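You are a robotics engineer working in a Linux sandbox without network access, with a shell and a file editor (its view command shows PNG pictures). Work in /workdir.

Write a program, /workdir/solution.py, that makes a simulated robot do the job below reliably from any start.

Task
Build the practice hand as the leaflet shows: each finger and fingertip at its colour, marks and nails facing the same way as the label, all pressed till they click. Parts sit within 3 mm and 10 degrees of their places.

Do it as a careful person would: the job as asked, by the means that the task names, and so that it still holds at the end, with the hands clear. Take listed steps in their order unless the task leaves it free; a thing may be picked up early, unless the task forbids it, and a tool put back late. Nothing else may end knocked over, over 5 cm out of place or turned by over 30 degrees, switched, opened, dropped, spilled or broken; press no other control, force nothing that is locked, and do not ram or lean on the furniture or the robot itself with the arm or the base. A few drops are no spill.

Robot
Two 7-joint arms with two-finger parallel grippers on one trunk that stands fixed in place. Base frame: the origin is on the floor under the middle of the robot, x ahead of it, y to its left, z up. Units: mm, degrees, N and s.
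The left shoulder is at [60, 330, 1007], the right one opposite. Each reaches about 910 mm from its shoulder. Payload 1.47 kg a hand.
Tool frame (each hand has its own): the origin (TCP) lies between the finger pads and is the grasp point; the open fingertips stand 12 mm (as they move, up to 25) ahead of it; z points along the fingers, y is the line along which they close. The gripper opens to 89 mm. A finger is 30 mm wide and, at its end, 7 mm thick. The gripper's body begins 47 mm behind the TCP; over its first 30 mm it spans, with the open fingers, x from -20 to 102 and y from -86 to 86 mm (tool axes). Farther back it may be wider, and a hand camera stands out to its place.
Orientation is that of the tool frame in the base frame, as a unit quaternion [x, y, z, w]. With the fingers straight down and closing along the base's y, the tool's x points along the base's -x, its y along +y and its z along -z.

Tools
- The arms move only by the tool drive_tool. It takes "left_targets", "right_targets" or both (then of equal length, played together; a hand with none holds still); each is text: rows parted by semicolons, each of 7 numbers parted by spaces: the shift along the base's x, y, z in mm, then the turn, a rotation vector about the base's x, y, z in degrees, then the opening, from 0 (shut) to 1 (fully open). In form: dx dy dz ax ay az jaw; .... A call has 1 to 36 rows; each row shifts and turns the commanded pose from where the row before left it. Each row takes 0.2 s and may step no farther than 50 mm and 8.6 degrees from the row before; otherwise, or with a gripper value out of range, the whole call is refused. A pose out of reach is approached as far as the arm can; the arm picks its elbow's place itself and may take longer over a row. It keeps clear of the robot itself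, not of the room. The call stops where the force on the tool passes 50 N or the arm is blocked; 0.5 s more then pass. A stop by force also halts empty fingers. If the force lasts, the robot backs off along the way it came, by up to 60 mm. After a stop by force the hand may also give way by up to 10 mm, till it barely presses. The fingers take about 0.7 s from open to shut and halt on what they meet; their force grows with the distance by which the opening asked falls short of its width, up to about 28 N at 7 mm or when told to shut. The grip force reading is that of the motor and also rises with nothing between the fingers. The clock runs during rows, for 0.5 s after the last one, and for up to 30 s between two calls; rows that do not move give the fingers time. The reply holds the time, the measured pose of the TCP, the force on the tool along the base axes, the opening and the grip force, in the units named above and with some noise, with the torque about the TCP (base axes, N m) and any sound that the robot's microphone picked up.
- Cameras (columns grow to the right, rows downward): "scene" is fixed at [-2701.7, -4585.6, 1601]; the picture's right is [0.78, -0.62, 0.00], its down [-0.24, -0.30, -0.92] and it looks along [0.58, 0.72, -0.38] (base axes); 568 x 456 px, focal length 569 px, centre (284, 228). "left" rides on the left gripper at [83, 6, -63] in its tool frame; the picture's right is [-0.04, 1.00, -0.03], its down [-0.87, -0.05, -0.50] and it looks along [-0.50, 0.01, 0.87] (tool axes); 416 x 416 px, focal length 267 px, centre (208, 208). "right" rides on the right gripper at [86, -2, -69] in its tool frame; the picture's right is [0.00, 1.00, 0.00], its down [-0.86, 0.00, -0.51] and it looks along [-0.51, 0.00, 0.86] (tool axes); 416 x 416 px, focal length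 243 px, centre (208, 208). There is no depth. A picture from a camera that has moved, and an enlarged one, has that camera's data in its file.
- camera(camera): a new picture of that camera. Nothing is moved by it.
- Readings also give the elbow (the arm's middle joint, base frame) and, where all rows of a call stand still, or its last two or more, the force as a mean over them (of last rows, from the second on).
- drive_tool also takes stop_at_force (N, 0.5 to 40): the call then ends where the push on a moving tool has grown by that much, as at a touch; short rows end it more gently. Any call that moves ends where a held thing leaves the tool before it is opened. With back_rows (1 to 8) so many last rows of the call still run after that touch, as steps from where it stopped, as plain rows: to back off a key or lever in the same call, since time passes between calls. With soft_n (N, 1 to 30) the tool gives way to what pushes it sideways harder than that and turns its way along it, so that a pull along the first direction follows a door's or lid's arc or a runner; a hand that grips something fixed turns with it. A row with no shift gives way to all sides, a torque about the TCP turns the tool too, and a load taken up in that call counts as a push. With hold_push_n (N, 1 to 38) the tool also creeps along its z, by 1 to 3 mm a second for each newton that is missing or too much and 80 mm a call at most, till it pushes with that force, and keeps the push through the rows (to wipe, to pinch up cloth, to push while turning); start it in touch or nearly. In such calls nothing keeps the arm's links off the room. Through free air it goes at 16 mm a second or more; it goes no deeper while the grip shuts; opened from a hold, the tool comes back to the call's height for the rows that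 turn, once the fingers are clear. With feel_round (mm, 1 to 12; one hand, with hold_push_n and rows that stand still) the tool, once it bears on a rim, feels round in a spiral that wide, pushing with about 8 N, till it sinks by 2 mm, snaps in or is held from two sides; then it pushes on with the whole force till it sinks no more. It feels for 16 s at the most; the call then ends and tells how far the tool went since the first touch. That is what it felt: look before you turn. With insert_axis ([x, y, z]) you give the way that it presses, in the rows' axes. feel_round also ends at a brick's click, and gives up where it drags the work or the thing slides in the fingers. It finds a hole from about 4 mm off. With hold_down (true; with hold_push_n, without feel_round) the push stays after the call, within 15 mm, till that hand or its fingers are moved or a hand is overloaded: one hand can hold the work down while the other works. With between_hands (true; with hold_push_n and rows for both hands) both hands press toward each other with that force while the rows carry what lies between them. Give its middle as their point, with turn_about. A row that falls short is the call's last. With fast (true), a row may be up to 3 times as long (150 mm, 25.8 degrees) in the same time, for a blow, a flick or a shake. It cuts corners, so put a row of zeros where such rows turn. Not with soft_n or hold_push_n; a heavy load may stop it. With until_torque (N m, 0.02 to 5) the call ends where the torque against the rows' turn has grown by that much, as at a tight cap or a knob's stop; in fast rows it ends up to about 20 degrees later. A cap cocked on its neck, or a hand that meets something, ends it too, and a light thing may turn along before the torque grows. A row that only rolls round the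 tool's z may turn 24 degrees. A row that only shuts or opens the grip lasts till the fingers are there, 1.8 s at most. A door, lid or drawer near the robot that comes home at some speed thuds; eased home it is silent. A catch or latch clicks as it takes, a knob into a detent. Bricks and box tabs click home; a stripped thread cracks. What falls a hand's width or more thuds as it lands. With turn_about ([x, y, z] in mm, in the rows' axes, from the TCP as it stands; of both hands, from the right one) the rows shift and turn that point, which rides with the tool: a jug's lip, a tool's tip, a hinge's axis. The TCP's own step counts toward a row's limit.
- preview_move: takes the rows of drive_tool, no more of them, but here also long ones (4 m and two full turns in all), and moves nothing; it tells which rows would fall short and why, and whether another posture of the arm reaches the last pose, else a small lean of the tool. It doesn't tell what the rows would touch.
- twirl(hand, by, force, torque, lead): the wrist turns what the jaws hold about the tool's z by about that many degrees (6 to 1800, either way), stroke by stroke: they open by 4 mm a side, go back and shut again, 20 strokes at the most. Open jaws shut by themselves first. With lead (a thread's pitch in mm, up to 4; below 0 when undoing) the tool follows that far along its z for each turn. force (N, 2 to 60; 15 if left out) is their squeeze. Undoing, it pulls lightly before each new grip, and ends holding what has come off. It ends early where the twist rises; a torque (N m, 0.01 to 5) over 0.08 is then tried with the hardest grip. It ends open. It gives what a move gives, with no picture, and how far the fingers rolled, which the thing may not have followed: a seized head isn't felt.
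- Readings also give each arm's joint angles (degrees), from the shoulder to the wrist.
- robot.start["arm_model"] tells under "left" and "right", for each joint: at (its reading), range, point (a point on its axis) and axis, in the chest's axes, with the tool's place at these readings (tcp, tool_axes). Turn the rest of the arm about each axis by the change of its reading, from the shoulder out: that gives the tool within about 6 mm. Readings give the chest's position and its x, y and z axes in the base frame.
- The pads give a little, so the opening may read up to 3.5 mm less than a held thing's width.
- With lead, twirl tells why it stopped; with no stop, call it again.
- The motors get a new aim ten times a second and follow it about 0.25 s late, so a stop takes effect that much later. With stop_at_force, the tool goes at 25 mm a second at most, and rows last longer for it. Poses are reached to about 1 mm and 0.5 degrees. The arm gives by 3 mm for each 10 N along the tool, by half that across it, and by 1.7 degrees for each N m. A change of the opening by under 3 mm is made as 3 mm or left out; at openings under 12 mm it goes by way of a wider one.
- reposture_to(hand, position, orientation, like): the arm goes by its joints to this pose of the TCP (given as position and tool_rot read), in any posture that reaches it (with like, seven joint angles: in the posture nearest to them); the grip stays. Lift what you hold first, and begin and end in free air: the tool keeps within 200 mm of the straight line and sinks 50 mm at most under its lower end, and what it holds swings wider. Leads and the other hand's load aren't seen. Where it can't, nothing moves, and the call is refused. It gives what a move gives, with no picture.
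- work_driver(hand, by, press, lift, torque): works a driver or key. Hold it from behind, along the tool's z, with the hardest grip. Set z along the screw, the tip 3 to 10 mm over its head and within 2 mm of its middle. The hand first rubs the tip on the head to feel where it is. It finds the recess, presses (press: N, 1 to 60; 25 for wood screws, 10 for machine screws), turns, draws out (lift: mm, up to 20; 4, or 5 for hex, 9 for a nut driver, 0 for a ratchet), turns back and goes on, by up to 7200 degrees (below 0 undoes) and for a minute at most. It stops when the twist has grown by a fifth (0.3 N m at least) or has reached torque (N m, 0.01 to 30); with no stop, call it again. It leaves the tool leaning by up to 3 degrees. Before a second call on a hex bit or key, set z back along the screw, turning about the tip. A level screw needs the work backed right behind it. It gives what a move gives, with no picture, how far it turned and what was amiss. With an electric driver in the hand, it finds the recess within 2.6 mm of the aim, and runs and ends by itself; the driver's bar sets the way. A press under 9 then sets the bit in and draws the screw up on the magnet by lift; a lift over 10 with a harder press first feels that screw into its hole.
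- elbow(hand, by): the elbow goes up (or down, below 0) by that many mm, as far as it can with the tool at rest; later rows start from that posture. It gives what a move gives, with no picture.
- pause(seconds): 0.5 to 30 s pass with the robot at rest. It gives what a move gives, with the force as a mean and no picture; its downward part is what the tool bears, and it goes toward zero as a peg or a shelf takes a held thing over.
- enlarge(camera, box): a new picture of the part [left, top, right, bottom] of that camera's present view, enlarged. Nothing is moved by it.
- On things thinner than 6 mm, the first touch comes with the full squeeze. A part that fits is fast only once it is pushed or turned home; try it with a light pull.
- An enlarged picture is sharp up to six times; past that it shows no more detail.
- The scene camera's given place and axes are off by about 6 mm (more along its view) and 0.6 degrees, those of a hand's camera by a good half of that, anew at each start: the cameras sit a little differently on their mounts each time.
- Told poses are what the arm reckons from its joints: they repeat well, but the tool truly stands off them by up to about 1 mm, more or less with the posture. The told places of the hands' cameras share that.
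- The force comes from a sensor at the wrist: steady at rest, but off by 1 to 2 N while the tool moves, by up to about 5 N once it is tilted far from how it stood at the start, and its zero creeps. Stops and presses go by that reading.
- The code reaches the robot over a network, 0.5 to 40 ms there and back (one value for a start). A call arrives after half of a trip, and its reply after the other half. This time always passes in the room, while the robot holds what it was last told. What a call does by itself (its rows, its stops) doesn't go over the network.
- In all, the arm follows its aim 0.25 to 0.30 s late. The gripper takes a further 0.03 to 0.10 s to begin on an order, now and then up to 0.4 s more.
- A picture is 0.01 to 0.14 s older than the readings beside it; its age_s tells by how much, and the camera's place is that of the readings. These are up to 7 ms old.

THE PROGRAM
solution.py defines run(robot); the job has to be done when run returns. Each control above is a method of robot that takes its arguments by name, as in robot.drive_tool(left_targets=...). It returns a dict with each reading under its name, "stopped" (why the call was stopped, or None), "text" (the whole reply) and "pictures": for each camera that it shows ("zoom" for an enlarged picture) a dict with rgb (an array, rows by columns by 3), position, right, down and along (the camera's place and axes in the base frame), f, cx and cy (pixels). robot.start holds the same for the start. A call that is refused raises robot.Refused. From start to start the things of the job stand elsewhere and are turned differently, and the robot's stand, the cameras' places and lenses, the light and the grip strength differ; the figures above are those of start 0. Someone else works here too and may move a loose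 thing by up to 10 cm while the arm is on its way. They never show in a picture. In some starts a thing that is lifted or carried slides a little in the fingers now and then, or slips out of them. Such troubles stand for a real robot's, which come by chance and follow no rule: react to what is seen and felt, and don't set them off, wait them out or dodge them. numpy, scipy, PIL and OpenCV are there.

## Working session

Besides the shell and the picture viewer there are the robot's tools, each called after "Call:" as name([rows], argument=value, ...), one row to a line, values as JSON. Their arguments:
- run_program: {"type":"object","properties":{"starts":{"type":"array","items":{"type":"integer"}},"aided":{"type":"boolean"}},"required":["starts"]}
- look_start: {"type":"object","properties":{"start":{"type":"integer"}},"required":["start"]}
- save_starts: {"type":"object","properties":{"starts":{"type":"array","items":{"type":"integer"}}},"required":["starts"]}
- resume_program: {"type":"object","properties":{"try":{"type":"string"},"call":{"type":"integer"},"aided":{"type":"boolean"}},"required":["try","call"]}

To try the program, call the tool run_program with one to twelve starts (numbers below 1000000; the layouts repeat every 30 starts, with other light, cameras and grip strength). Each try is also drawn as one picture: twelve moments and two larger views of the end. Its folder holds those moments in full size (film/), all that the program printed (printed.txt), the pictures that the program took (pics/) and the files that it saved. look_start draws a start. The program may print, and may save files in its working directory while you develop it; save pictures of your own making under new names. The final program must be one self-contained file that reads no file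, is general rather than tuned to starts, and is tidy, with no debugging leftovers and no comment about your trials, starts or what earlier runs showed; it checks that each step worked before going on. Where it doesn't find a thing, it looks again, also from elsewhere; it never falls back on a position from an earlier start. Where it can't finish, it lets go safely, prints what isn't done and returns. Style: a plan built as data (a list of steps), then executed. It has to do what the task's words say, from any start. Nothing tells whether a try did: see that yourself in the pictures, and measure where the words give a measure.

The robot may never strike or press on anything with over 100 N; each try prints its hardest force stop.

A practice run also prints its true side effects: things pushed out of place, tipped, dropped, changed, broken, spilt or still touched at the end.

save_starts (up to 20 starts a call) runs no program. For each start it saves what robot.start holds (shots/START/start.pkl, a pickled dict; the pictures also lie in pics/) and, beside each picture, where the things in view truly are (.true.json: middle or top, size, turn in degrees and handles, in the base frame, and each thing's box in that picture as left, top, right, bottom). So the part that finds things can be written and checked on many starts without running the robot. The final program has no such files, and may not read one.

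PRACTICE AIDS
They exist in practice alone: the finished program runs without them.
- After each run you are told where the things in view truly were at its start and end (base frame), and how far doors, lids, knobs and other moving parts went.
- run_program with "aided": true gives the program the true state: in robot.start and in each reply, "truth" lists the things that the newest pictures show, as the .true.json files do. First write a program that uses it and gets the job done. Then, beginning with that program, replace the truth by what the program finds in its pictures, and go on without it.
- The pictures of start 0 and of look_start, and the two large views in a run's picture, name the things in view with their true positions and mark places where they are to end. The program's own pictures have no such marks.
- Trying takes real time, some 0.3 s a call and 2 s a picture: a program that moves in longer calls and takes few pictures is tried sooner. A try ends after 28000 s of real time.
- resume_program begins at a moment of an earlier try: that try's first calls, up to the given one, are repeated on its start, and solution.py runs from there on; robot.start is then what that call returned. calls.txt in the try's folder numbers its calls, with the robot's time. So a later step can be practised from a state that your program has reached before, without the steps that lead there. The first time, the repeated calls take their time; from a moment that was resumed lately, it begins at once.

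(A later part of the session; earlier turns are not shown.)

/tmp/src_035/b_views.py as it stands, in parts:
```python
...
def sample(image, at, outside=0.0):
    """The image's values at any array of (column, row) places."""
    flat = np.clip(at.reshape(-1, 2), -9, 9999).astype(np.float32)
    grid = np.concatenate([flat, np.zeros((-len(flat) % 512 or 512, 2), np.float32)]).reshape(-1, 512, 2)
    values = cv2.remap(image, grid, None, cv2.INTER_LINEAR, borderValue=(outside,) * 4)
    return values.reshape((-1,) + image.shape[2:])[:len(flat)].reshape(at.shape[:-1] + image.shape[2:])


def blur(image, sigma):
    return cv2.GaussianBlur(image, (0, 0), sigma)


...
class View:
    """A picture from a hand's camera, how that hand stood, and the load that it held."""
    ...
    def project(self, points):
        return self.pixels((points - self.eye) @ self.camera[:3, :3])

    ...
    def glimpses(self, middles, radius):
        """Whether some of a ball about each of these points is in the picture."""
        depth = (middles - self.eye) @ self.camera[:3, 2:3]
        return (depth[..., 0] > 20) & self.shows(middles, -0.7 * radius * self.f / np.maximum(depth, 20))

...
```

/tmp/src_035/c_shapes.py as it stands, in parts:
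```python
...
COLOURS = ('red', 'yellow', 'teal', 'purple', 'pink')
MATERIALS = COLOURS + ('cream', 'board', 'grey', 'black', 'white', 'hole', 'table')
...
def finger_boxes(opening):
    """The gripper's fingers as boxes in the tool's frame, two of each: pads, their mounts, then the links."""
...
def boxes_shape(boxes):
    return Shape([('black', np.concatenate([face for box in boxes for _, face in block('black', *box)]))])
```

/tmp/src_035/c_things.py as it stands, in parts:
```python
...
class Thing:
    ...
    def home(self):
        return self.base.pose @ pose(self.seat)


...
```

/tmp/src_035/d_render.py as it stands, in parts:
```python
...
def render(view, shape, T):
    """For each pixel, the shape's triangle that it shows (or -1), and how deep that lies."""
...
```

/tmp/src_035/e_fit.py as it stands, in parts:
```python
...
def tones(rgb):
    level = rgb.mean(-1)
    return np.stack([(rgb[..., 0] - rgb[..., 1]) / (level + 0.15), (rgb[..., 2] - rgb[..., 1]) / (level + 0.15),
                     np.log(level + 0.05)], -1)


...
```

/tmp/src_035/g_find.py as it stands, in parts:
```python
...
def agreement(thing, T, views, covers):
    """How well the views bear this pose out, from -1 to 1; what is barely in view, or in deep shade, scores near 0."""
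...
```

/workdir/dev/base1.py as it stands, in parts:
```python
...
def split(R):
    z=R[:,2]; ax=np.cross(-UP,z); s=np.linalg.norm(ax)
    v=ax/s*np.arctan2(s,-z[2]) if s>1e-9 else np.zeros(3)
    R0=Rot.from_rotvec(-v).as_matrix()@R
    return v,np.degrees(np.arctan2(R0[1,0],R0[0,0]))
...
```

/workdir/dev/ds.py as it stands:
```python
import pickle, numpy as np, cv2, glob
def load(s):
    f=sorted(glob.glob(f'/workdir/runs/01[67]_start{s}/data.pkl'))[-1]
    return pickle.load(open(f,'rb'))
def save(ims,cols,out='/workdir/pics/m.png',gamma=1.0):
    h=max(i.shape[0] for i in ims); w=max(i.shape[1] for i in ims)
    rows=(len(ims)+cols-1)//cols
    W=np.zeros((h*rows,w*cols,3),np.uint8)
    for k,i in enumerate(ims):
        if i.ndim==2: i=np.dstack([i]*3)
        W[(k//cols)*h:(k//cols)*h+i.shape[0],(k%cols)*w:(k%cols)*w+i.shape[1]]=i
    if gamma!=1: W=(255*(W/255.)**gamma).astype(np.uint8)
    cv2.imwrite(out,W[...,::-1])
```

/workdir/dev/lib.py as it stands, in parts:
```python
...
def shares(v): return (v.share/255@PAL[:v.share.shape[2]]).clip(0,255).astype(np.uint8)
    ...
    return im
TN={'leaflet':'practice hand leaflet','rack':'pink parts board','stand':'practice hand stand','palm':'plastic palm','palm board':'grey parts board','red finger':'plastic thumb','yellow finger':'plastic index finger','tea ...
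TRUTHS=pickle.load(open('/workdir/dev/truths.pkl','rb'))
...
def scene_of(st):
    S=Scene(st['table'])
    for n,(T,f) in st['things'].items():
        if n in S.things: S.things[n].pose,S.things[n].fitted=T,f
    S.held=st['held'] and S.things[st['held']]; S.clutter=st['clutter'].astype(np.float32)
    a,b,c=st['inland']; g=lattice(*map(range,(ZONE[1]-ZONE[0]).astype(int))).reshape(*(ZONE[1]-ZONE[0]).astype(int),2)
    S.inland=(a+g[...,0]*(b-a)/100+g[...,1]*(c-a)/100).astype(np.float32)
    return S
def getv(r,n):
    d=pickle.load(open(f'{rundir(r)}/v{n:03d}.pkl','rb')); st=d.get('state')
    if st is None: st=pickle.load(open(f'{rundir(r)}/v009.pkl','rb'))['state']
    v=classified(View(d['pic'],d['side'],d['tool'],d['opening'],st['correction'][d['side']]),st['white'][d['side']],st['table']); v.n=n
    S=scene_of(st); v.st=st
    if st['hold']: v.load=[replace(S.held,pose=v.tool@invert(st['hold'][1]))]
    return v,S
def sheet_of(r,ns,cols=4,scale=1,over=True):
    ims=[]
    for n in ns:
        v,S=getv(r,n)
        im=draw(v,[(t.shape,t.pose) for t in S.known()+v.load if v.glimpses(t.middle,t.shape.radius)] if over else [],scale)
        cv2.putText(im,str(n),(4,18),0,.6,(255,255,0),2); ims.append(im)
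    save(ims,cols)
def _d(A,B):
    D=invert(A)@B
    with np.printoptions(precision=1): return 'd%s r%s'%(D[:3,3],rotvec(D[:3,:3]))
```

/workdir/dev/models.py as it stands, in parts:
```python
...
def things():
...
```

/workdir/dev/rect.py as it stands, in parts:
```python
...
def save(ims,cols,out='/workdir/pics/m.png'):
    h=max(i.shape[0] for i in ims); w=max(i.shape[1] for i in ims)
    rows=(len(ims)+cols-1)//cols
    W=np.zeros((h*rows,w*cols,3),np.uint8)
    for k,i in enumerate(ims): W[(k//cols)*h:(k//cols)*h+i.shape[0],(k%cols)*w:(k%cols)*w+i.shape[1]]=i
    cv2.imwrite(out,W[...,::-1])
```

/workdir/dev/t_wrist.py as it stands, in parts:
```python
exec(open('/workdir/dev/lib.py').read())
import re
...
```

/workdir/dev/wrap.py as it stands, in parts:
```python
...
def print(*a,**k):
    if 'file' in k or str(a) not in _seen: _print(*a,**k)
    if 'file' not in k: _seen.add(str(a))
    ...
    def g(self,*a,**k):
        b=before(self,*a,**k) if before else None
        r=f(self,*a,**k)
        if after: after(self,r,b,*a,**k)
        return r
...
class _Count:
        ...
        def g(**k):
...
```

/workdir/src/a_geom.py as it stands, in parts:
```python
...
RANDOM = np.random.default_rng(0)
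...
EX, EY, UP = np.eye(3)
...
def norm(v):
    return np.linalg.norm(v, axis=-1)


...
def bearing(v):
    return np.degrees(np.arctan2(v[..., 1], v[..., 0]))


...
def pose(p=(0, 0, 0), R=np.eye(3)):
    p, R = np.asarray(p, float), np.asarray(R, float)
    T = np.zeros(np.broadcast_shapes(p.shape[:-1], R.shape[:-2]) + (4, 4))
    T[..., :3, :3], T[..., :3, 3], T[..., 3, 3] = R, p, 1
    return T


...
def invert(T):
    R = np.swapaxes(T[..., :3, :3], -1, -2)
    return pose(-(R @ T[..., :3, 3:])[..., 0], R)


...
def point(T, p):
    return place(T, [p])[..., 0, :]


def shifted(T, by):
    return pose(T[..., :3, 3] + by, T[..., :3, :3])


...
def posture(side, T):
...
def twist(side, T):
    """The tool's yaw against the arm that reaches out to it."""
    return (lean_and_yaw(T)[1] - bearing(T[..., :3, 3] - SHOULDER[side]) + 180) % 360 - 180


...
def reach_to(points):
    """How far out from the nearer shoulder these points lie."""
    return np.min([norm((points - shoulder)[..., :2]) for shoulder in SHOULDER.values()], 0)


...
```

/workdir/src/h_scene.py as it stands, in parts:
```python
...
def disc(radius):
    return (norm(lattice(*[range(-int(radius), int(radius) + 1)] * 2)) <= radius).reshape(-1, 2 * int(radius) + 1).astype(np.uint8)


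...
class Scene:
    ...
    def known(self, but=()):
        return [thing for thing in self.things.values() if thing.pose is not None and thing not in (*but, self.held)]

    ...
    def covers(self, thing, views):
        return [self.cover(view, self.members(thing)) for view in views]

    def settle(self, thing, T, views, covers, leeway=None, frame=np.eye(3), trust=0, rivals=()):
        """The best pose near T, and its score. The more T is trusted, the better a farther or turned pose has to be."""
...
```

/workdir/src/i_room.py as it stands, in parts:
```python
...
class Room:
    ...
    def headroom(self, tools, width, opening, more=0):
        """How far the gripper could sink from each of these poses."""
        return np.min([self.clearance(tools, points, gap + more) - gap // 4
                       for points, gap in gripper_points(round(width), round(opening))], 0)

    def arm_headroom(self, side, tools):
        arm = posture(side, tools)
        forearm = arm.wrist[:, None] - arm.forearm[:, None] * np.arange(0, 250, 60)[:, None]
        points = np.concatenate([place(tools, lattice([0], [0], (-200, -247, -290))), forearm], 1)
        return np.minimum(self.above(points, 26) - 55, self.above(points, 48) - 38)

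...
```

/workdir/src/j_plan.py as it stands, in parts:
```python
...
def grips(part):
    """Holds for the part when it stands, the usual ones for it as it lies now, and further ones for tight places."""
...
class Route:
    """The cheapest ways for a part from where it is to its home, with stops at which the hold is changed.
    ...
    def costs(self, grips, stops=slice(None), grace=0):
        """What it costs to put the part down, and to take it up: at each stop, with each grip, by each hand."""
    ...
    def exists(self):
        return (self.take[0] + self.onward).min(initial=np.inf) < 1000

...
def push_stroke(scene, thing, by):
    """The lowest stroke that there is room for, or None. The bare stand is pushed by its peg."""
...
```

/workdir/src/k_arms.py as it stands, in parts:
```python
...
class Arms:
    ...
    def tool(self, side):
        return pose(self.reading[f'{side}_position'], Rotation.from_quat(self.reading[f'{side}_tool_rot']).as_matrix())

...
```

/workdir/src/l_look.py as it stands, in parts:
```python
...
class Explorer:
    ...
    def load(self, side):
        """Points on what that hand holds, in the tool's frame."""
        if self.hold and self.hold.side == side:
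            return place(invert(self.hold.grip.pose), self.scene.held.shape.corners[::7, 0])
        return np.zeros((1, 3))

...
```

View /workdir/pics/m.png

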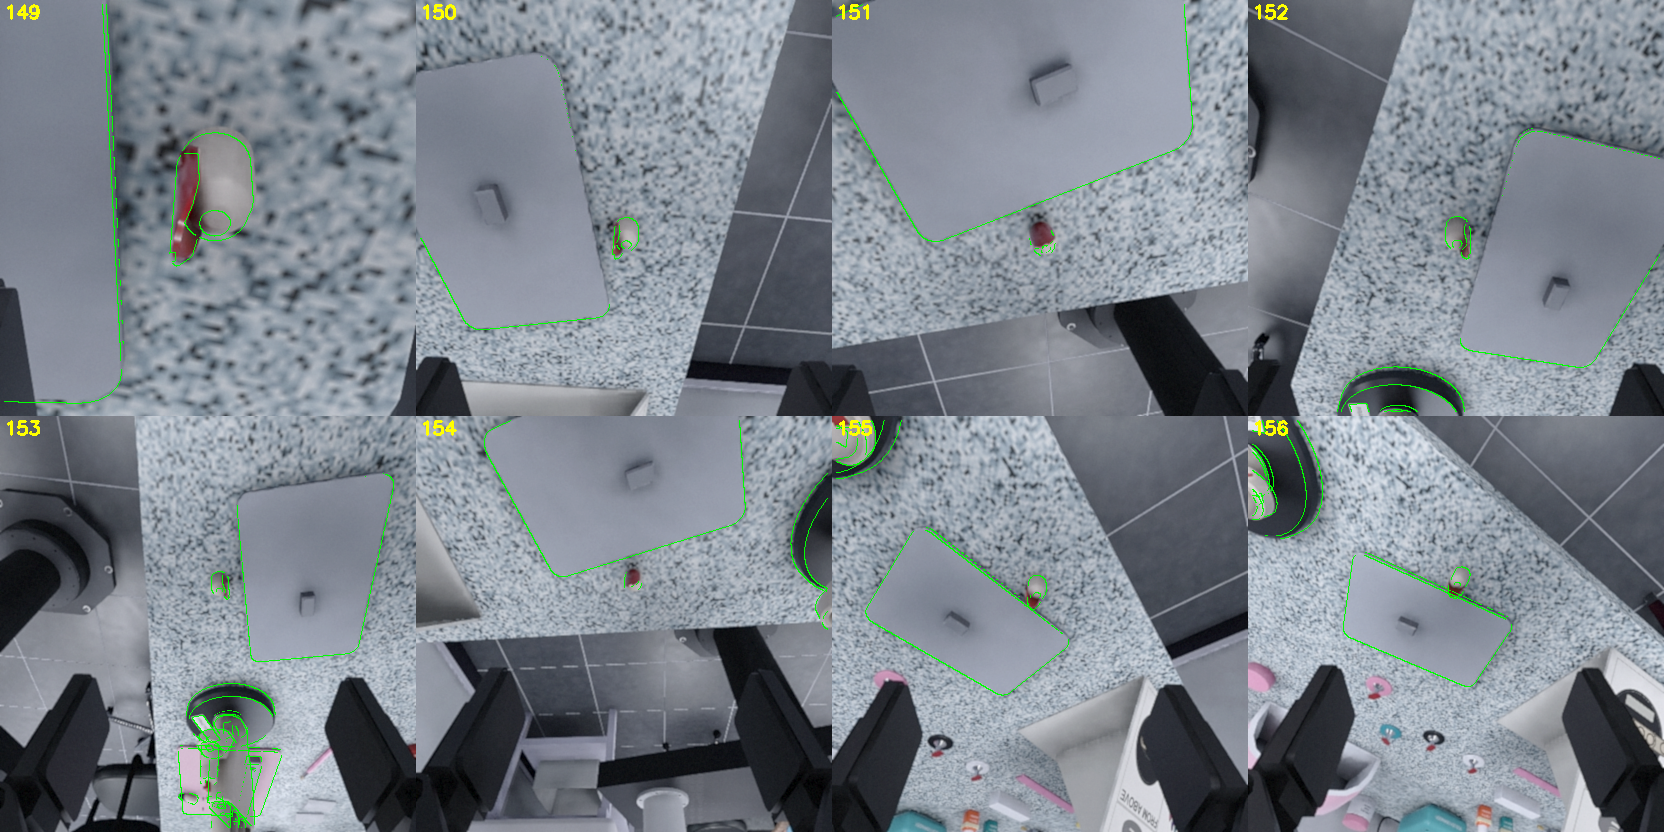

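```bash
cd /workdir && export OMP_NUM_THREADS=1 && cat > /tmp/t3.py <<'EOF'
exec(open('/workdir/dev/lib.py').read())
ims=[]
for r,n,name in [('037_start104',149,'red tip'),('037_start104',150,'red tip'),('037_start104',151,'red tip'),('037_start104',148,'red tip'),('037_start104',142,'red tip'),('037_start45',126,'red tip')]:
    v,S=getv(r,n); t=S.things[name]; T=v.load[0].pose if v.load else t.pose
    T,q=S.settle(t,T,[v],S.covers(t,[v]),trust=0.015)
    face,depth=render(v,t.shape,T); cov=S.covers(t,[v])[0]
    tone=tones(blur(v.rgb/v.st['white'][v.side],0.9))
    print(r,n,'%.2f'%q,'agree %.2f'%agreement(t,T,[v],[cov]),v.st['white'][v.side])
    for m in ('red','cream'):
        k=(face>=0)&(t.shape.material[face]==MATERIALS.index(m))&(depth<cov)
        if k.any(): print('  ',m,k.sum(),np.percentile(tone[k],[20,50,80],axis=0).T.ravel(),{MATERIALS[i]:int(s) for i,s in enumerate(v.share[k].mean(0)) if s>15})
    c=v.project(point(T,t.shape.middle)).astype(int); h=int(25*v.f/norm(point(T,t.shape.middle)-v.eye))
    for im in (v.rgb,shares(v)): ims.append(cv2.resize(cv2.getRectSubPix(im,(2*h,2*h),tuple(map(float,c))),(256,256),interpolation=cv2.INTER_NEAREST))
save(ims,6)
EOF
python3 /tmp/t3.py
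```

```text
037_start104 149 0.29 agree 0.21 [144. 155. 168.]
   red 2212 [ 0.38  0.6   0.77 -0.01  0.04  0.07 -1.02 -0.8  -0.63] {'red': 120, 'pink': 72, 'board': 47, 'black': 189, 'hole': 231}
   cream 5807 [ 0.08  0.09  0.1  -0.05 -0.05 -0.04 -0.32 -0.19 -0.09] {'cream': 172, 'black': 47, 'white': 86, 'hole': 45, 'table': 67}
037_start104 150 0.22 agree 0.08 [144. 155. 168.]
   red 202 [ 0.27  0.4   0.59 -0.01  0.01  0.04 -0.88 -0.66 -0.51] {'red': 63, 'pink': 53, 'board': 111, 'black': 160, 'hole': 220}
   cream 620 [ 0.07  0.09  0.11 -0.06 -0.05 -0.04 -0.31 -0.15  0.03] {'cream': 173, 'black': 34, 'white': 116, 'hole': 53, 'table': 73}
037_start104 151 0.17 agree -0.04 [144. 155. 168.]
   red 464 [ 0.34  0.53  0.64  0.05  0.06  0.08 -1.07 -0.94 -0.69] {'red': 59, 'pink': 116, 'board': 62, 'black': 211, 'hole': 250}
   cream 225 [ 0.07  0.09  0.16 -0.06 -0.04 -0.   -0.34  0.01  0.12] {'cream': 128, 'board': 28, 'black': 39, 'white': 164, 'hole': 56, 'table': 93}
037_start104 148 0.16 agree 0.00 [144. 155. 168.]
   red 11642 [ 0.05  0.39  0.5  -0.02  0.    0.03 -2.81 -2.2  -1.45] {'red': 61, 'pink': 64, 'board': 31, 'black': 249, 'hole': 229, 'table': 78}
   cream 32696 [ 0.03  0.04  0.05 -0.03 -0.02 -0.01 -1.87 -1.42 -1.05] {'cream': 15, 'black': 243, 'hole': 157, 'table': 228}
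037_start104 142 0.13 agree 0.04 [144. 155. 168.]
   red 18313 [ 0.19  0.3   0.56 -0.04 -0.03  0.02 -1.63 -1.42 -1.24] {'red': 61, 'pink': 44, 'cream': 83, 'board': 37, 'black': 251, 'hole': 215, 'table': 21}
   cream 40323 [ 0.05  0.13  0.19 -0.03 -0.02 -0.01 -2.   -1.43 -0.98] {'cream': 57, 'board': 20, 'black': 231, 'hole': 184, 'table': 164}
037_start45 126 0.20 agree 0.01 [130. 146. 156.]
   red 16842 [ 0.18  0.29  0.33 -0.01  0.    0.01 -2.69 -2.6  -2.51] {'red': 31, 'purple': 15, 'pink': 41, 'cream': 24, 'board': 29, 'black': 253, 'hole': 244, 'table': 100}
   cream 25872 [ 0.03  0.05  0.09 -0.05 -0.04 -0.02 -1.88 -1.4  -1.02] {'cream': 55, 'black': 239, 'hole': 167, 'table': 195}
```

View /workdir/pics/m.png

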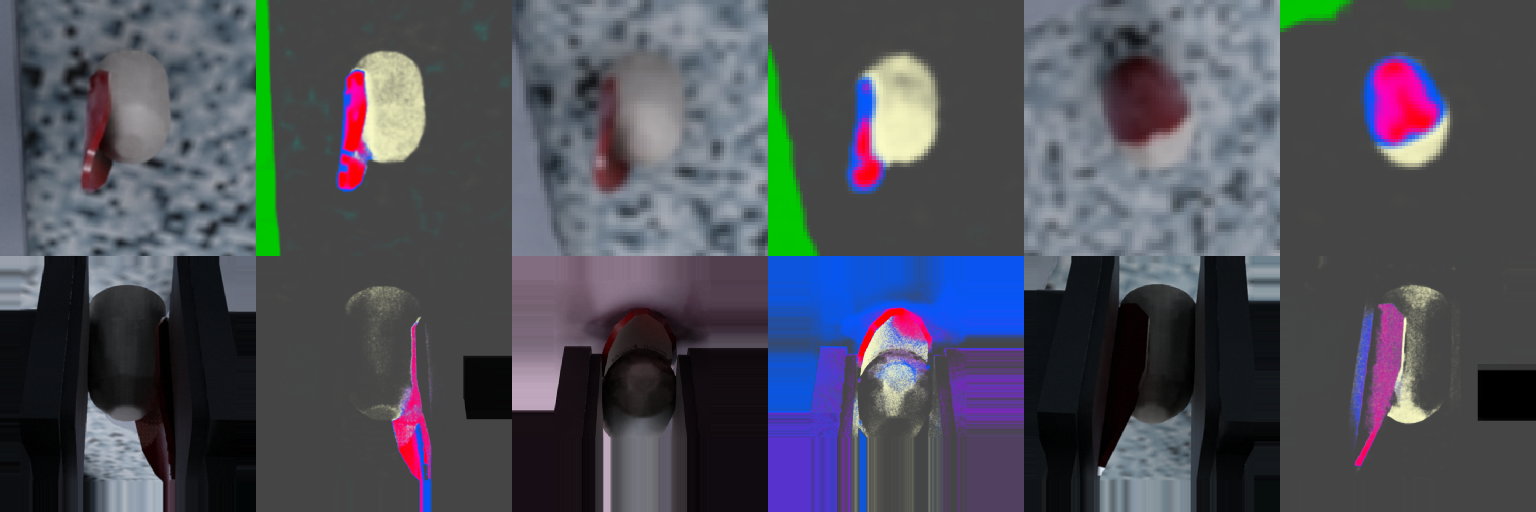

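```bash
cd /workdir && export OMP_NUM_THREADS=1 && cat > dev/t_col.py <<'EOF'
exec(open('/workdir/dev/lib.py').read())
import random
random.seed(0)
out=[]; seen=set()
for d in sorted(glob.glob('/workdir/runs/03[0-57]_*'),reverse=True):
    r=d.split('/')[-1]; s=r.split('start')[1]
    fs=sorted(glob.glob(d+'/v*.pkl'))[15:]
    if len(fs)<30 or s in seen: continue
    seen.add(s)
    for f in random.sample(fs,min(len(fs),45)):
        n=int(f[-7:-4]); dd=pickle.load(open(f,'rb')); st=dd.get('state')
        if not st or 'truth' not in dd: continue
        v=View(dd['pic'],dd['side'],dd['tool'],dd['opening'],st['correction'][dd['side']]); S=scene_of(st)
        if st['hold']: v.load=[replace(S.held,pose=v.tool@invert(st['hold'][1]))]
        tone=tones(blur(v.rgb/st['white'][v.side],0.9))
        hand=cv2.erode(render(v,boxes_shape(finger_boxes(v.opening)),v.tool)[1],disc(v.f/100))
        R=[(t,*render(v,t.shape,t.pose)) for t in S.known()+v.load if v.glimpses(t.middle,t.shape.radius)]
        if not R: continue
        D=np.min([x[2]+5*(x[0].kind=='board') for x in R]+[hand],0)
        for t,face,depth in R:
            tr=dd['truth'].get(TN[t.name])
            if not tr or t in v.load or t.name in('stand','palm board') or norm((t.middle-tr['centre'])[:2])>2.5: continue
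            for m in set(t.shape.material):
                if MATERIALS[m] not in COLOURS+('cream','board'): continue
                k=cv2.erode(((face>=0)&(t.shape.material[face]==m)&(depth<D+0.1)).astype(np.uint8),disc(max(1.5,1.0*v.f/norm(t.middle-v.eye))))>0
                if k.sum()>12: out.append((r,n,v.side,t.name,MATERIALS[m],t.fitted,RANDOM.choice(tone[k],24)))
pickle.dump(out,open('/tmp/col.pkl','wb')); print(len(out),len(seen))
EOF
nohup python3 dev/t_col.py > /tmp/col.log 2>&1 &
cat > /tmp/t4.py <<'EOF'
exec(open('/workdir/dev/lib.py').read())
for d in sorted(glob.glob('/workdir/runs/03[457]_*')):
    if not os.path.exists(d+'/s_red_tip.pkl'): continue
    S=scene_of(pickle.load(open(d+'/s_red_tip.pkl','rb'))); p=S.things['red tip']
    R=Route(S,p); G=grips(p)[0]; c=R.costs(G,[1])[0,0]
    T=p.home@np.array([g.pose for g in G]); h=R.room.headroom(T,17,22)-0.5; h3=R.room.headroom(T,17,22,3)-0.5
    ok=(abs(T[:,2,1])<0.35)
    print(d[-12:],p.home[:3,3],'yaw %.0f'%bearing(p.home[:3,0]),'reach %.0f'%reach_to(p.home[:3,3]),'free',(h[ok]>0).sum(),'roomy',(h3[ok]>0).sum(),'feasible',np.isfinite(c).sum(0),'best %.1f'%c.min(),_d(p.home,S.things['yellow tip'].pose))
EOF
python3 /tmp/t4.py
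```

```text
/034_start42 [612.23 343.74 878.94] yaw -65 reach 552 free 130 roomy 97 feasible [128   0] best 0.5 d[32.4  0.1 60. ] r[-0.1  0.1  0.2]
/034_start43 [629.67  33.33 879.41] yaw -71 reach 642 free 130 roomy 77 feasible [111  62] best 0.6 d[32.4 -0.2 60. ] r[0.  0.2 0.1]
/034_start45 [713.61 130.31 891.95] yaw 167 reach 683 free 130 roomy 109 feasible [10  0] best 2.6 d[32.3  0.  60. ] r[ 0.1 -0.   0.5]
/034_start46 [617.09 259.1  893.9 ] yaw -21 reach 562 free 130 roomy 81 feasible [86 14] best 2.1 d[32.5 -0.2 60. ] r[0.1 0.  0.1]
/034_start47 [575.71  27.41 876.03] yaw 75 reach 598 free 130 roomy 95 feasible [109 113] best 0.5 d[32.6  0.  60. ] r[-0.   0.1 -0.1]
/034_start48 [661.34 179.86 894.93] yaw -104 reach 620 free 130 roomy 75 feasible [110   0] best 0.5 d[32.4 -0.1 60. ] r[-0.1 -0.1  0.1]
/034_start63 [ 650.53 -101.86  888.81] yaw 90 reach 633 free 130 roomy 99 feasible [  2 127] best 0.5 d[32.6 -0.  60. ] r[-0.1  0.   0.1]
/034_start64 [492.98  25.85 893.39] yaw 46 reach 529 free 130 roomy 81 feasible [130 100] best 0.4 d[32.5  0.1 60. ] r[-0.2 -0.   0.9]
/034_start65 [669.73 201.29 884.15] yaw -156 reach 623 free 130 roomy 78 feasible [52  0] best 0.5 d[32.5 -0.  60. ] r[ 0.1  0.1 -0.9]
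/034_start66 [635.93  47.05 884.64] yaw 86 reach 642 free 130 roomy 97 feasible [ 79 120] best 0.6 d[32.3  0.1 60. ] r[-0.1 -0.   0.2]
/034_start68 [659.32  50.03 878.24] yaw 87 reach 661 free 130 roomy 100 feasible [66 90] best 0.8 d[32.4  0.1 60. ] r[-0.1 -0.1  0.6]
/034_start74 [636.67  58.19 892.76] yaw -71 reach 638 free 130 roomy 95 feasible [111  31] best 0.5 d[32.4  0.1 60. ] r[0.  0.  0.1]
035_start100 [669.76 153.33 894.72] yaw -89 reach 635 free 130 roomy 93 feasible [122   0] best 0.5 d[32.4 -0.1 59.9] r[-0.1  0.1 -0.6]
035_start101 [510.25 303.21 875.32] yaw -87 reach 451 free 130 roomy 77 feasible [124   0] best 0.5 d[32.4 -0.1 60. ] r[ 0.   0.  -0.4]
035_start104 [634.86  61.49 893.16] yaw -78 reach 634 free 130 roomy 80 feasible [125  29] best 0.5 d[32.2 -0.  59.9] r[-0.1  0.1  0.3]
035_start106 [621.   258.87 894.44] yaw -26 reach 565 free 130 roomy 94 feasible [86  8] best 2.1 d[32.5 -0.1 60. ] r[0.1 0.  0.2]
035_start107 [575.85  26.55 876.9 ] yaw 75 reach 598 free 130 roomy 95 feasible [109 113] best 0.5 d[32.5 -0.  60. ] r[ 0.  -0.  -0.2]
035_start109 [681.49 190.13 877.56] yaw -87 reach 637 free 130 roomy 96 feasible [114   0] best 0.5 d[32.5 -0.  60. ] r[0. 0. 0.]
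/035_start90 [635.73 152.1  882.22] yaw 94 reach 603 free 130 roomy 111 feasible [101  66] best 0.5 d[32.4 -0.1 60. ] r[ 0.1 -0.   0.5]
/035_start91 [667.21 102.62 887.06] yaw -156 reach 648 free 130 roomy 90 feasible [36  0] best 2.2 d[32.3  0.  60. ] r[0.  0.  0.3]
/035_start92 [657.98  72.15 894.56] yaw -111 reach 651 free 130 roomy 74 feasible [99  0] best 2.1 d[32.3  0.1 59.9] r[-0.  -0.1 -0.8]
/035_start97 [593.27 257.65 883.2 ] yaw -67 reach 538 free 130 roomy 77 feasible [125   0] best 0.5 d[32.4 -0.1 60. ] r[ 0.   0.2 -0.1]
/035_start99 [471.65 221.24 886.91] yaw -31 reach 426 free 130 roomy 74 feasible [84 81] best 2.1 d[32.4 -0.1 60. ] r[0.  0.  0.3]
037_start104 [634.63  61.54 893.26] yaw -77 reach 634 free 130 roomy 95 feasible [125  29] best 0.5 d[32.2  0.1 59.9] r[0.  0.  0.2]
037_start106 [621.5  259.25 894.48] yaw -27 reach 566 free 130 roomy 108 feasible [101   8] best 2.1 d[32.8 -0.  60. ] r[0.2 0.2 0.1]
037_start109 [690.43 190.09 878.09] yaw -96 reach 646 free 130 roomy 93 feasible [106   0] best 0.6 d[32.5 -0.  60. ] r[0. 0. 0.]
/037_start45 [717.44 103.64 890.95] yaw 160 reach 695 free 130 roomy 72 feasible [0 0] best inf d[32.3  0.2 59.9] r[-0.1  0.   0.1]
/037_start47 [577.41  37.06 875.59] yaw 60 reach 595 free 130 roomy 79 feasible [122 101] best 0.5 d[32.4  0.1 60. ] r[-0.1  0.  -0. ]
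/037_start64 [548.89   6.23 893.12] yaw 62 reach 586 free 130 roomy 94 feasible [122  98] best 0.5 d[32.4  0.1 60. ] r[-0.  -0.   0.2]
/037_start74 [638.43  62.11 892.46] yaw -79 reach 637 free 130 roomy 85 feasible [125  26] best 0.6 d[32.4  0.1 60. ] r[-0.   0.  -0.1]
/037_start75 [713.93 117.09 891.51] yaw 160 reach 688 free 130 roomy 89 feasible [8 0] best 5.2 d[32.4  0.1 60. ] r[-0.   0.   0.4]
/037_start91 [667.76 102.33 887.11] yaw -156 reach 649 free 130 roomy 93 feasible [36  0] best 0.7 d[32.5  0.1 60. ] r[-0.1  0.1  0.3]
/037_start92 [658.26  71.47 894.58] yaw -112 reach 652 free 130 roomy 82 feasible [99  0] best 0.7 d[32.5  0.1 60. ] r[ 0.1 -0.  -1. ]
/037_start97 [593.96 257.9  883.49] yaw -67 reach 539 free 131 roomy 93 feasible [125   0] best 0.5 d[32.4 -0.  60. ] r[0.3 0.1 0.1]
```

```bash
cd /workdir && export OMP_NUM_THREADS=1 && cat > /tmp/t5.py <<'EOF'
exec(open('/workdir/dev/lib.py').read())
v,S=getv('037_start45',118); p=S.things['red tip']
R=Route(S,p); G=grips(p)[0]; c=R.costs(G,[1])[0,0]
T=p.home@np.array([g.pose for g in G]); h=R.room.headroom(T,17,22)-0.5; h3=R.room.headroom(T,17,22,3)-0.5
ok=(abs(T[:,2,1])<0.35)&(h>-3)
print(p.home[:3,3])
e=posture('left',T).spare; e2=posture('left',shifted(T,22*UP)).spare; ah=R.room.arm_headroom('left',T)
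for k in sorted(np.flatnonzero(ok),key=lambda k:-e[k])[:36]:
    print('z',G[k].pose[:3,2],'xb %4.0f'%bearing(G[k].pose[:3,0]),point(G[k].pose,25*UP),'h %.1f %.1f spare %.0f %.0f twist %.0f arm %.0f cost %.1f'%(h[k],h3[k],e[k],e2[k],twist('left',T[k]),ah[k],c[k,0]))
for n in (116,119,122,125):
    v,S=getv('037_start45',n+1); p=S.things['red tip']; R=Route(S,p); g=v.st['hold'][1]; T=p.home@g
    print(n,g[:3,2],bearing(g[:3,0]),point(g,25*UP),R.room.headroom(T,16,17),posture('left',T).spare,posture('left',shifted(T,22*UP)).spare)
EOF
python3 /tmp/t5.py; cat /tmp/col.log
```

```text
[712.76 117.4  891.92]
z [ 0.  0. -1.] xb  150 [-6.93  4.    1.5 ] h 1.0 -11.5 spare 12 6 twist -31 arm 94 cost 5.5
z [ 0.  0. -1.] xb -150 [-6.93 -4.    1.5 ] h 1.0 -23.0 spare 12 6 twist 29 arm 94 cost 5.6
z [ 0.  0. -1.] xb  165 [-7.73  2.07  1.5 ] h 1.0 -11.5 spare 11 5 twist -16 arm 94 cost 5.9
z [ 0.  0. -1.] xb -165 [-7.73 -2.07  1.5 ] h 1.0 1.0 spare 11 5 twist 14 arm 94 cost 4.4
z [ 0.  0. -1.] xb  180 [-8.   0.   1.5] h 1.0 -14.2 spare 11 5 twist -1 arm 94 cost 6.0
z [ 0.  0. -1.] xb  150 [-6.93  4.    6.  ] h 5.5 -7.0 spare 11 5 twist -31 arm 98 cost 6.3
z [ 0.  0. -1.] xb -150 [-6.93 -4.    6.  ] h 5.5 -18.5 spare 10 4 twist 29 arm 98 cost 6.4
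z [ 0.  0. -1.] xb  165 [-7.73  2.07  6.  ] h 5.5 -7.0 spare 10 4 twist -16 arm 98 cost 6.7
z [ 0.  0. -1.] xb -165 [-7.73 -2.07  6.  ] h 5.5 5.5 spare 10 4 twist 14 arm 98 cost 5.2
z [ 0.  0. -1.] xb  180 [-8.  0.  6.] h 5.5 -9.7 spare 9 4 twist -1 arm 98 cost 6.8
z [ 0.09 -0.33 -0.94] xb  105 [-1.84  6.85  6.63] h -0.1 -69.0 spare -12 -17 twist -75 arm 288 cost inf
z [ 0.09 -0.33 -0.94] xb  -75 [-1.84  6.85  6.63] h -0.5 -69.0 spare -12 -17 twist 105 arm 288 cost inf
z [ 0.09 -0.15 -0.98] xb  120 [-3.89  6.73  8.6 ] h 0.7 -2.0 spare -12 -18 twist -60 arm 150 cost inf
z [ 0.09  0.15 -0.98] xb -120 [-3.89 -6.73  8.6 ] h 0.7 -49.3 spare -14 -19 twist 58 arm 140 cost inf
z [ 0.09  0.33 -0.94] xb -105 [-1.84 -6.85  6.63] h -0.1 -48.8 spare -15 -20 twist 73 arm 288 cost inf
z [ 0.12 -0.12 -0.98] xb  135 [-5.5  5.5  4.1] h 4.9 3.6 spare -22 -28 twist -45 arm 104 cost inf
z [ 0.12 -0.12 -0.98] xb  135 [-5.5  5.5  8.6] h 9.4 8.1 spare -23 -29 twist -45 arm 109 cost inf
z [ 0.12  0.12 -0.98] xb -135 [-5.5 -5.5  4.1] h 4.2 -3.8 spare -24 -29 twist 43 arm 123 cost inf
z [ 0.12  0.12 -0.98] xb -135 [-5.5 -5.5  8.6] h 8.7 0.7 spare -25 -31 twist 43 arm 127 cost inf
z [ 0.15 -0.09 -0.98] xb  150 [ 0.2  -0.11  8.6 ] h 0.7 0.7 spare -26 -32 twist -31 arm 100 cost inf
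z [ 0.15  0.09 -0.98] xb -150 [0.2  0.11 8.6 ] h 0.7 -28.3 spare -26 -32 twist 29 arm 129 cost inf
z [ 0.17 -0.04 -0.98] xb  165 [ 0.22 -0.06  4.1 ] h 3.0 -3.8 spare -29 -35 twist -16 arm 126 cost inf
z [ 0.17  0.04 -0.98] xb -165 [0.22 0.06 4.1 ] h 3.0 -3.8 spare -30 -36 twist 14 arm 126 cost inf
z [ 0.17 -0.04 -0.98] xb  165 [ 0.22 -0.06  8.6 ] h 7.5 0.7 spare -31 -36 twist -16 arm 130 cost inf
z [ 0.17  0.04 -0.98] xb -165 [0.22 0.06 8.6 ] h 7.5 0.7 spare -31 -37 twist 14 arm 130 cost inf
z [ 0.17 -0.   -0.98] xb  180 [ 0.23 -0.    4.1 ] h 3.0 2.3 spare -31 -37 twist -1 arm 126 cost inf
z [ 0.15 -0.09 -0.98] xb  150 [-6.73  3.89  4.1 ] h 4.2 3.6 spare -31 -37 twist -30 arm 140 cost inf
z [ 0.15  0.09 -0.98] xb -150 [-6.73 -3.89  4.1 ] h 4.2 3.6 spare -32 -38 twist 29 arm 123 cost inf
z [ 0.17 -0.   -0.98] xb  180 [ 0.23 -0.    8.6 ] h 7.5 6.8 spare -32 -38 twist -1 arm 131 cost inf
z [ 0.15 -0.09 -0.98] xb  150 [-6.73  3.89  8.6 ] h 8.7 8.1 spare -32 -38 twist -30 arm 144 cost inf
z [ 0.15  0.09 -0.98] xb -150 [-6.73 -3.89  8.6 ] h 8.7 8.1 spare -33 -39 twist 29 arm 127 cost inf
z [ 0.17 -0.3  -0.94] xb  120 [-3.55  6.14  6.63] h 1.2 -0.1 spare -36 -42 twist -60 arm 278 cost inf
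z [ 0.17 -0.3  -0.94] xb  -60 [-3.55  6.14  6.63] h 1.0 -0.1 spare -36 -42 twist 120 arm 278 cost inf
z [ 0.17 -0.04 -0.98] xb  165 [-7.51  2.01  4.1 ] h 4.2 3.6 spare -37 -43 twist -16 arm 127 cost inf
z [ 0.17  0.04 -0.98] xb -165 [-7.51 -2.01  4.1 ] h 4.2 3.6 spare -37 -43 twist 14 arm 125 cost inf
z [ 0.17 -0.04 -0.98] xb  165 [-7.51  2.01  8.6 ] h 8.7 8.1 spare -38 -44 twist -16 arm 131 cost inf
116 [ 0.03  0.01 -1.  ] -166.83022656523013 [-6.42 -1.99  1.46] 1.5542433565866531 [4.12] [-1.7]
119 [ 0.05  0.01 -1.  ] -167.49463931814006 [-6.69 -2.13  4.95] 5.115945954316885 [-3.13] [-9.05]
122 [ 0.07  0.   -1.  ] -166.47914733625566 [-6.01 -2.13  0.94] 0.833461994818208 [-6.9] [-12.69]
125 [ 0.02  0.01 -1.  ] -166.78338589582253 [-6.96 -2.26  0.22] 0.27975264563281144 [6.32] [0.54]
```

```bash
cd /workdir && export OMP_NUM_THREADS=1 && grep -n "PUSHED" runs/037_start45/log.txt; sed -n '/^463 /,/^467 /p;/^478 /,/^482 /p' runs/037_start45/trace.txt; cat > /tmp/t6.py <<'EOF'
exec(open('/workdir/dev/lib.py').read())
v,S=getv('037_start45',99); st=S.things['stand']; print(st.middle)
k=push_stroke(S,st,np.array([-10,17.3,0]))
print(k.side,k.start,k.end[:3,3],point(k.start,25*UP)-st.pose[:3,3],point(k.end,25*UP)-st.pose[:3,3])
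EOF
python3 /tmp/t6.py; cat /tmp/col.log
```

```text
35:  165 c54  PUSHED stand [-41.3  15.    0. ] [-41.7  13.7  -0.4]
343: 1159 c476  PUSHED stand [-10.   17.3   0. ] [-3.6  6.7  0.3]
349: 1209 c491  PUSHED stand [-5.5 15.   0. ] [-1.6  4.3  0. ]
353: 1259 c504  PUSHED stand [-4.1 11.3  0. ] [-0.1  1.  -0.2]
360: 1311 c521  PUSHED stand [-4.   6.9  0. ] [0.1 0.  0.2]
463 drive right [691.4, 40.3, 830.9] [24 44  7 89 -1 17 89] [-0.6, -0.4, -0.3] 0.0
464 drive right [692.2, 39.6, 794.7] [24 48  7 89 -1 14 88] [-0.4, -0.5, -0.3] 0.0
465 drive right [679.7, 61.7, 795.5] [29 48  4 89 -1 13 92] [3.4, -9.0, 1.8] 0.0
466 drive right [680.6, 60.5, 794.3] [27 48  6 89 -1 13 90] [-0.6, -0.4, -0.5] 0.0
467 drive right [680.0, 60.4, 824.8] [27 44  6 90  0 16 90] [-0.6, -0.7, -0.5] 0.0
478 drive right [677.2, 40.9, 830.7] [34 45 -4 81 10 34 94] [-0.3, -0.4, 0.1] 0.0
479 drive right [677.1, 40.8, 795.7] [33 48 -4 82 10 31 94] [-0.4, -0.6, -0.4] 0.0
480 drive right [670.4, 63.5, 796.5] [37 49 -5 80  9 31 98] [2.2, -8.9, 0.6] 0.0
481 drive right [670.3, 60.3, 796.2] [36 49 -4 81 10 31 96] [-0.4, -0.4, -0.4] 0.0
482 drive right [670.5, 60.1, 826.4] [36 46 -5 81 10 34 96] [-0.1, -0.4, -0.4] 0.0
[654.69 127.18 788.47]
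right [[  0.51  -0.76   0.4  691.54]
 [ -0.86  -0.42   0.3   39.26]
 [ -0.07  -0.5   -0.87 794.68]
 [  0.     0.     0.     1.  ]] [673.53  70.41 794.68] [ 46.73 -80.32   7.56] [ 28.72 -49.17   7.56]
7512 30
```

```bash
cd /workdir && grep -E "^ *(464|465|466|46|47|48)\b" runs/037_start45/calls.txt | cut -c1-700; sed -n '/^45 /,/^49 /p' runs/037_start45/trace.txt; grep -h PUSHED runs/03[4567]*/log.txt | grep stand | cut -c1-90
```

```text
46 150.9 s drive_tool
47 153.4 s drive_tool
48 153.4 s enlarge
464 1127.5 s drive_tool
465 1132.7 s drive_tool
466 1134.2 s drive_tool
45 drive left [685.2, 116.0, 851.0] [ -5  52  40  70 -32  69 105] [0.2, 0.4, -0.2] 0.0
46 drive left [685.2, 116.1, 850.9] [ -6  52  40  70 -32  69 105] [0.0, 0.3, -0.1] 88.8
47 drive left [662.6, 155.2, 955.1] [-13  41  44  71 -24  79 108] [0.4, 0.0, -0.2] 88.8
49 drive left [685.5, 117.7, 955.0] [ -1  56  51  47 -40  94  13] [0.3, 0.2, -0.5] 88.8
  162 c51  PUSHED stand [-41.3  15.    0. ] [-16.3   4.8  -0.3]
  194 c62  PUSHED stand [-21.4  18.    0. ] [-13.6   9.6   0. ]
  221 c73  PUSHED stand [-12.   0.   0.] [-11.2   0.   -0.2]
  922 c349  PUSHED stand [-10.9  30.1   0. ] [-3.6 14.1 -0.2]
  978 c366  PUSHED stand [-10.3  12.3   0. ] [-2.4  3.2  0.1]
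 1030 c381  PUSHED stand [-7.7  9.2  0. ] [-0.2  0.3 -0. ]
 1083 c397  PUSHED stand [-7.7  9.2  0. ] [-0.3  0.2 -0.1]
 1772 c674  PUSHED stand [-15.4  18.4   0. ] [-6.5  8.5  0.3]
 1821 c687  PUSHED stand [-8.  13.9  0. ] [-1.   1.6  0. ]
 1868 c700  PUSHED stand [-7.7  9.2  0. ] [-0.1  0.3 -0. ]
 1918 c715  PUSHED stand [-7.7  9.2  0. ] [-0.  -0.3 -0.1]
  160 c50  PUSHED stand [-19.7   3.5   0. ] [-19.8   2.2  -0.4]
  150 c47  PUSHED stand [-43.3  -7.6   0. ] [-28.8  -4.7   0.7]
  188 c59  PUSHED stand [-11.8  -2.1   0. ] [-10.5  -0.9   0.2]
  161 c51  PUSHED stand [-41.3  15.    0. ] [-25.5   2.9   0.5]
  195 c64  PUSHED stand [-12.3  10.3   0. ] [-13.5  10.7  -0.1]
  162 c51  PUSHED stand [-43.3  -7.6   0. ] [-34.3  -7.   -0.8]
  200 c63  PUSHED stand [-15.8   2.8   0. ] [-12.9  -1.8   0.9]
  229 c74  PUSHED stand [-2.7  7.5  0. ] [-0.8  4.7  0.3]
  161 c51  PUSHED stand [-33.8  12.3   0. ] [-27.4   8.   -0.5]
  190 c62  PUSHED stand [-6.  10.4  0. ] [-6.3  8.7 -0.3]
  157 c48  PUSHED stand [-41.3  15.    0. ] [-40.7  14.   -0. ]
  568 c216  PUSHED stand [-8.2 22.6  0. ] [-2.   9.4  0.3]
  622 c232  PUSHED stand [-7.7  9.2  0. ] [-0.6  0.7  0.1]
  676 c248  PUSHED stand [-7.7  9.2  0. ] [-1.3  1.5 -0.1]
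  728 c263  PUSHED stand [-5.1  6.1  0. ] [-0.4 -0.   0.1]
  167 c54  PUSHED stand [-41.3  15.    0. ] [-33.5   3.7   0.2]
  198 c67  PUSHED stand [-4.1 11.3  0. ] [-4.1  9.4 -0.1]
  160 c52  PUSHED stand [-43.3  -7.6   0. ] [-34.6  -6.   -0.5]
  201 c66  PUSHED stand [-15.8   2.8   0. ] [-14.    0.9   0.7]
  232 c79  PUSHED stand [-0.7  3.9  0. ] [-0.2  3.1  0.1]
  164 c53  PUSHED stand [-41.3  15.    0. ] [-41.3  13.5  -0.6]
  158 c51  PUSHED stand [-43.3  -7.6   0. ] [-35.7  -6.8   0.8]
  199 c65  PUSHED stand [-11.8   2.1   0. ] [-9.7 -2.3  0.3]
  236 c80  PUSHED stand [-2.7  7.5  0. ] [-0.9  4.5  0.1]
  157 c51  PUSHED stand [-43.3  -7.6   0. ] [-32.7  -6.2  -0.5]
  199 c66  PUSHED stand [-15.8   2.8   0. ] [-13.6   0.9   0.5]
  231 c80  PUSHED stand [-3.1  2.6  0. ] [-2.2  1.1  0.5]
  162 c52  PUSHED stand [-33.8  12.3   0. ] [-25.7   7.3  -0.5]
  195 c65  PUSHED stand [-9.2  7.7  0. ] [-9.8  6.9 -0.1]
  165 c54  PUSHED stand [-41.3  15.    0. ] [-41.7  13.7  -0.4]
 1159 c476  PUSHED stand [-10.   17.3   0. ] [-3.6  6.7  0.3]
 1209 c491  PUSHED stand [-5.5 15.   0. ] [-1.6  4.3  0. ]
 1259 c504  PUSHED stand [-4.1 11.3  0. ] [-0.1  1.  -0.2]
 1311 c521  PUSHED stand [-4.   6.9  0. ] [0.1 0.  0.2]
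  157 c51  PUSHED stand [-43.3  -7.6   0. ] [-35.5  -7.1   0.9]
  199 c67  PUSHED stand [-11.8   2.1   0. ] [-11.3  -0.2   0.1]
  230 c80  PUSHED stand [-0.7  3.9  0. ] [-0.1  2.7  0. ]
 1373 c557  PUSHED stand [11.8  2.1  0. ] [10.8  1.5  0.2]
  162 c51  PUSHED stand [-41.3  15.    0. ] [-39.5  13.1   0.1]
  726 c291  PUSHED stand [-8.2 22.6  0. ] [-1.2  8.8  0.1]
  782 c307  PUSHED stand [-7.7  9.2  0. ] [-1.6  1.8 -0. ]
  834 c321  PUSHED stand [-7.7  9.2  0. ] [-1.6  1.6 -0.2]
  886 c337  PUSHED stand [-5.1  6.1  0. ] [0.2 0.5 0.1]
 1855 c736  PUSHED stand [ 12.3 -10.3   0. ] [-0.7 -2.4  0.7]
 1899 c754  PUSHED stand [15.8 -2.8  0. ] [ 8.1 -2.2 -0.1]
```

```bash
cd /workdir && export OMP_NUM_THREADS=1 && python3 - <<'EOF'
exec(open('/workdir/dev/lib.py').read())
sheet_of('037_start46',[88,90,91,92,93,94,95,98,105,108,113,114])
EOF
```

```text
(no output)
```

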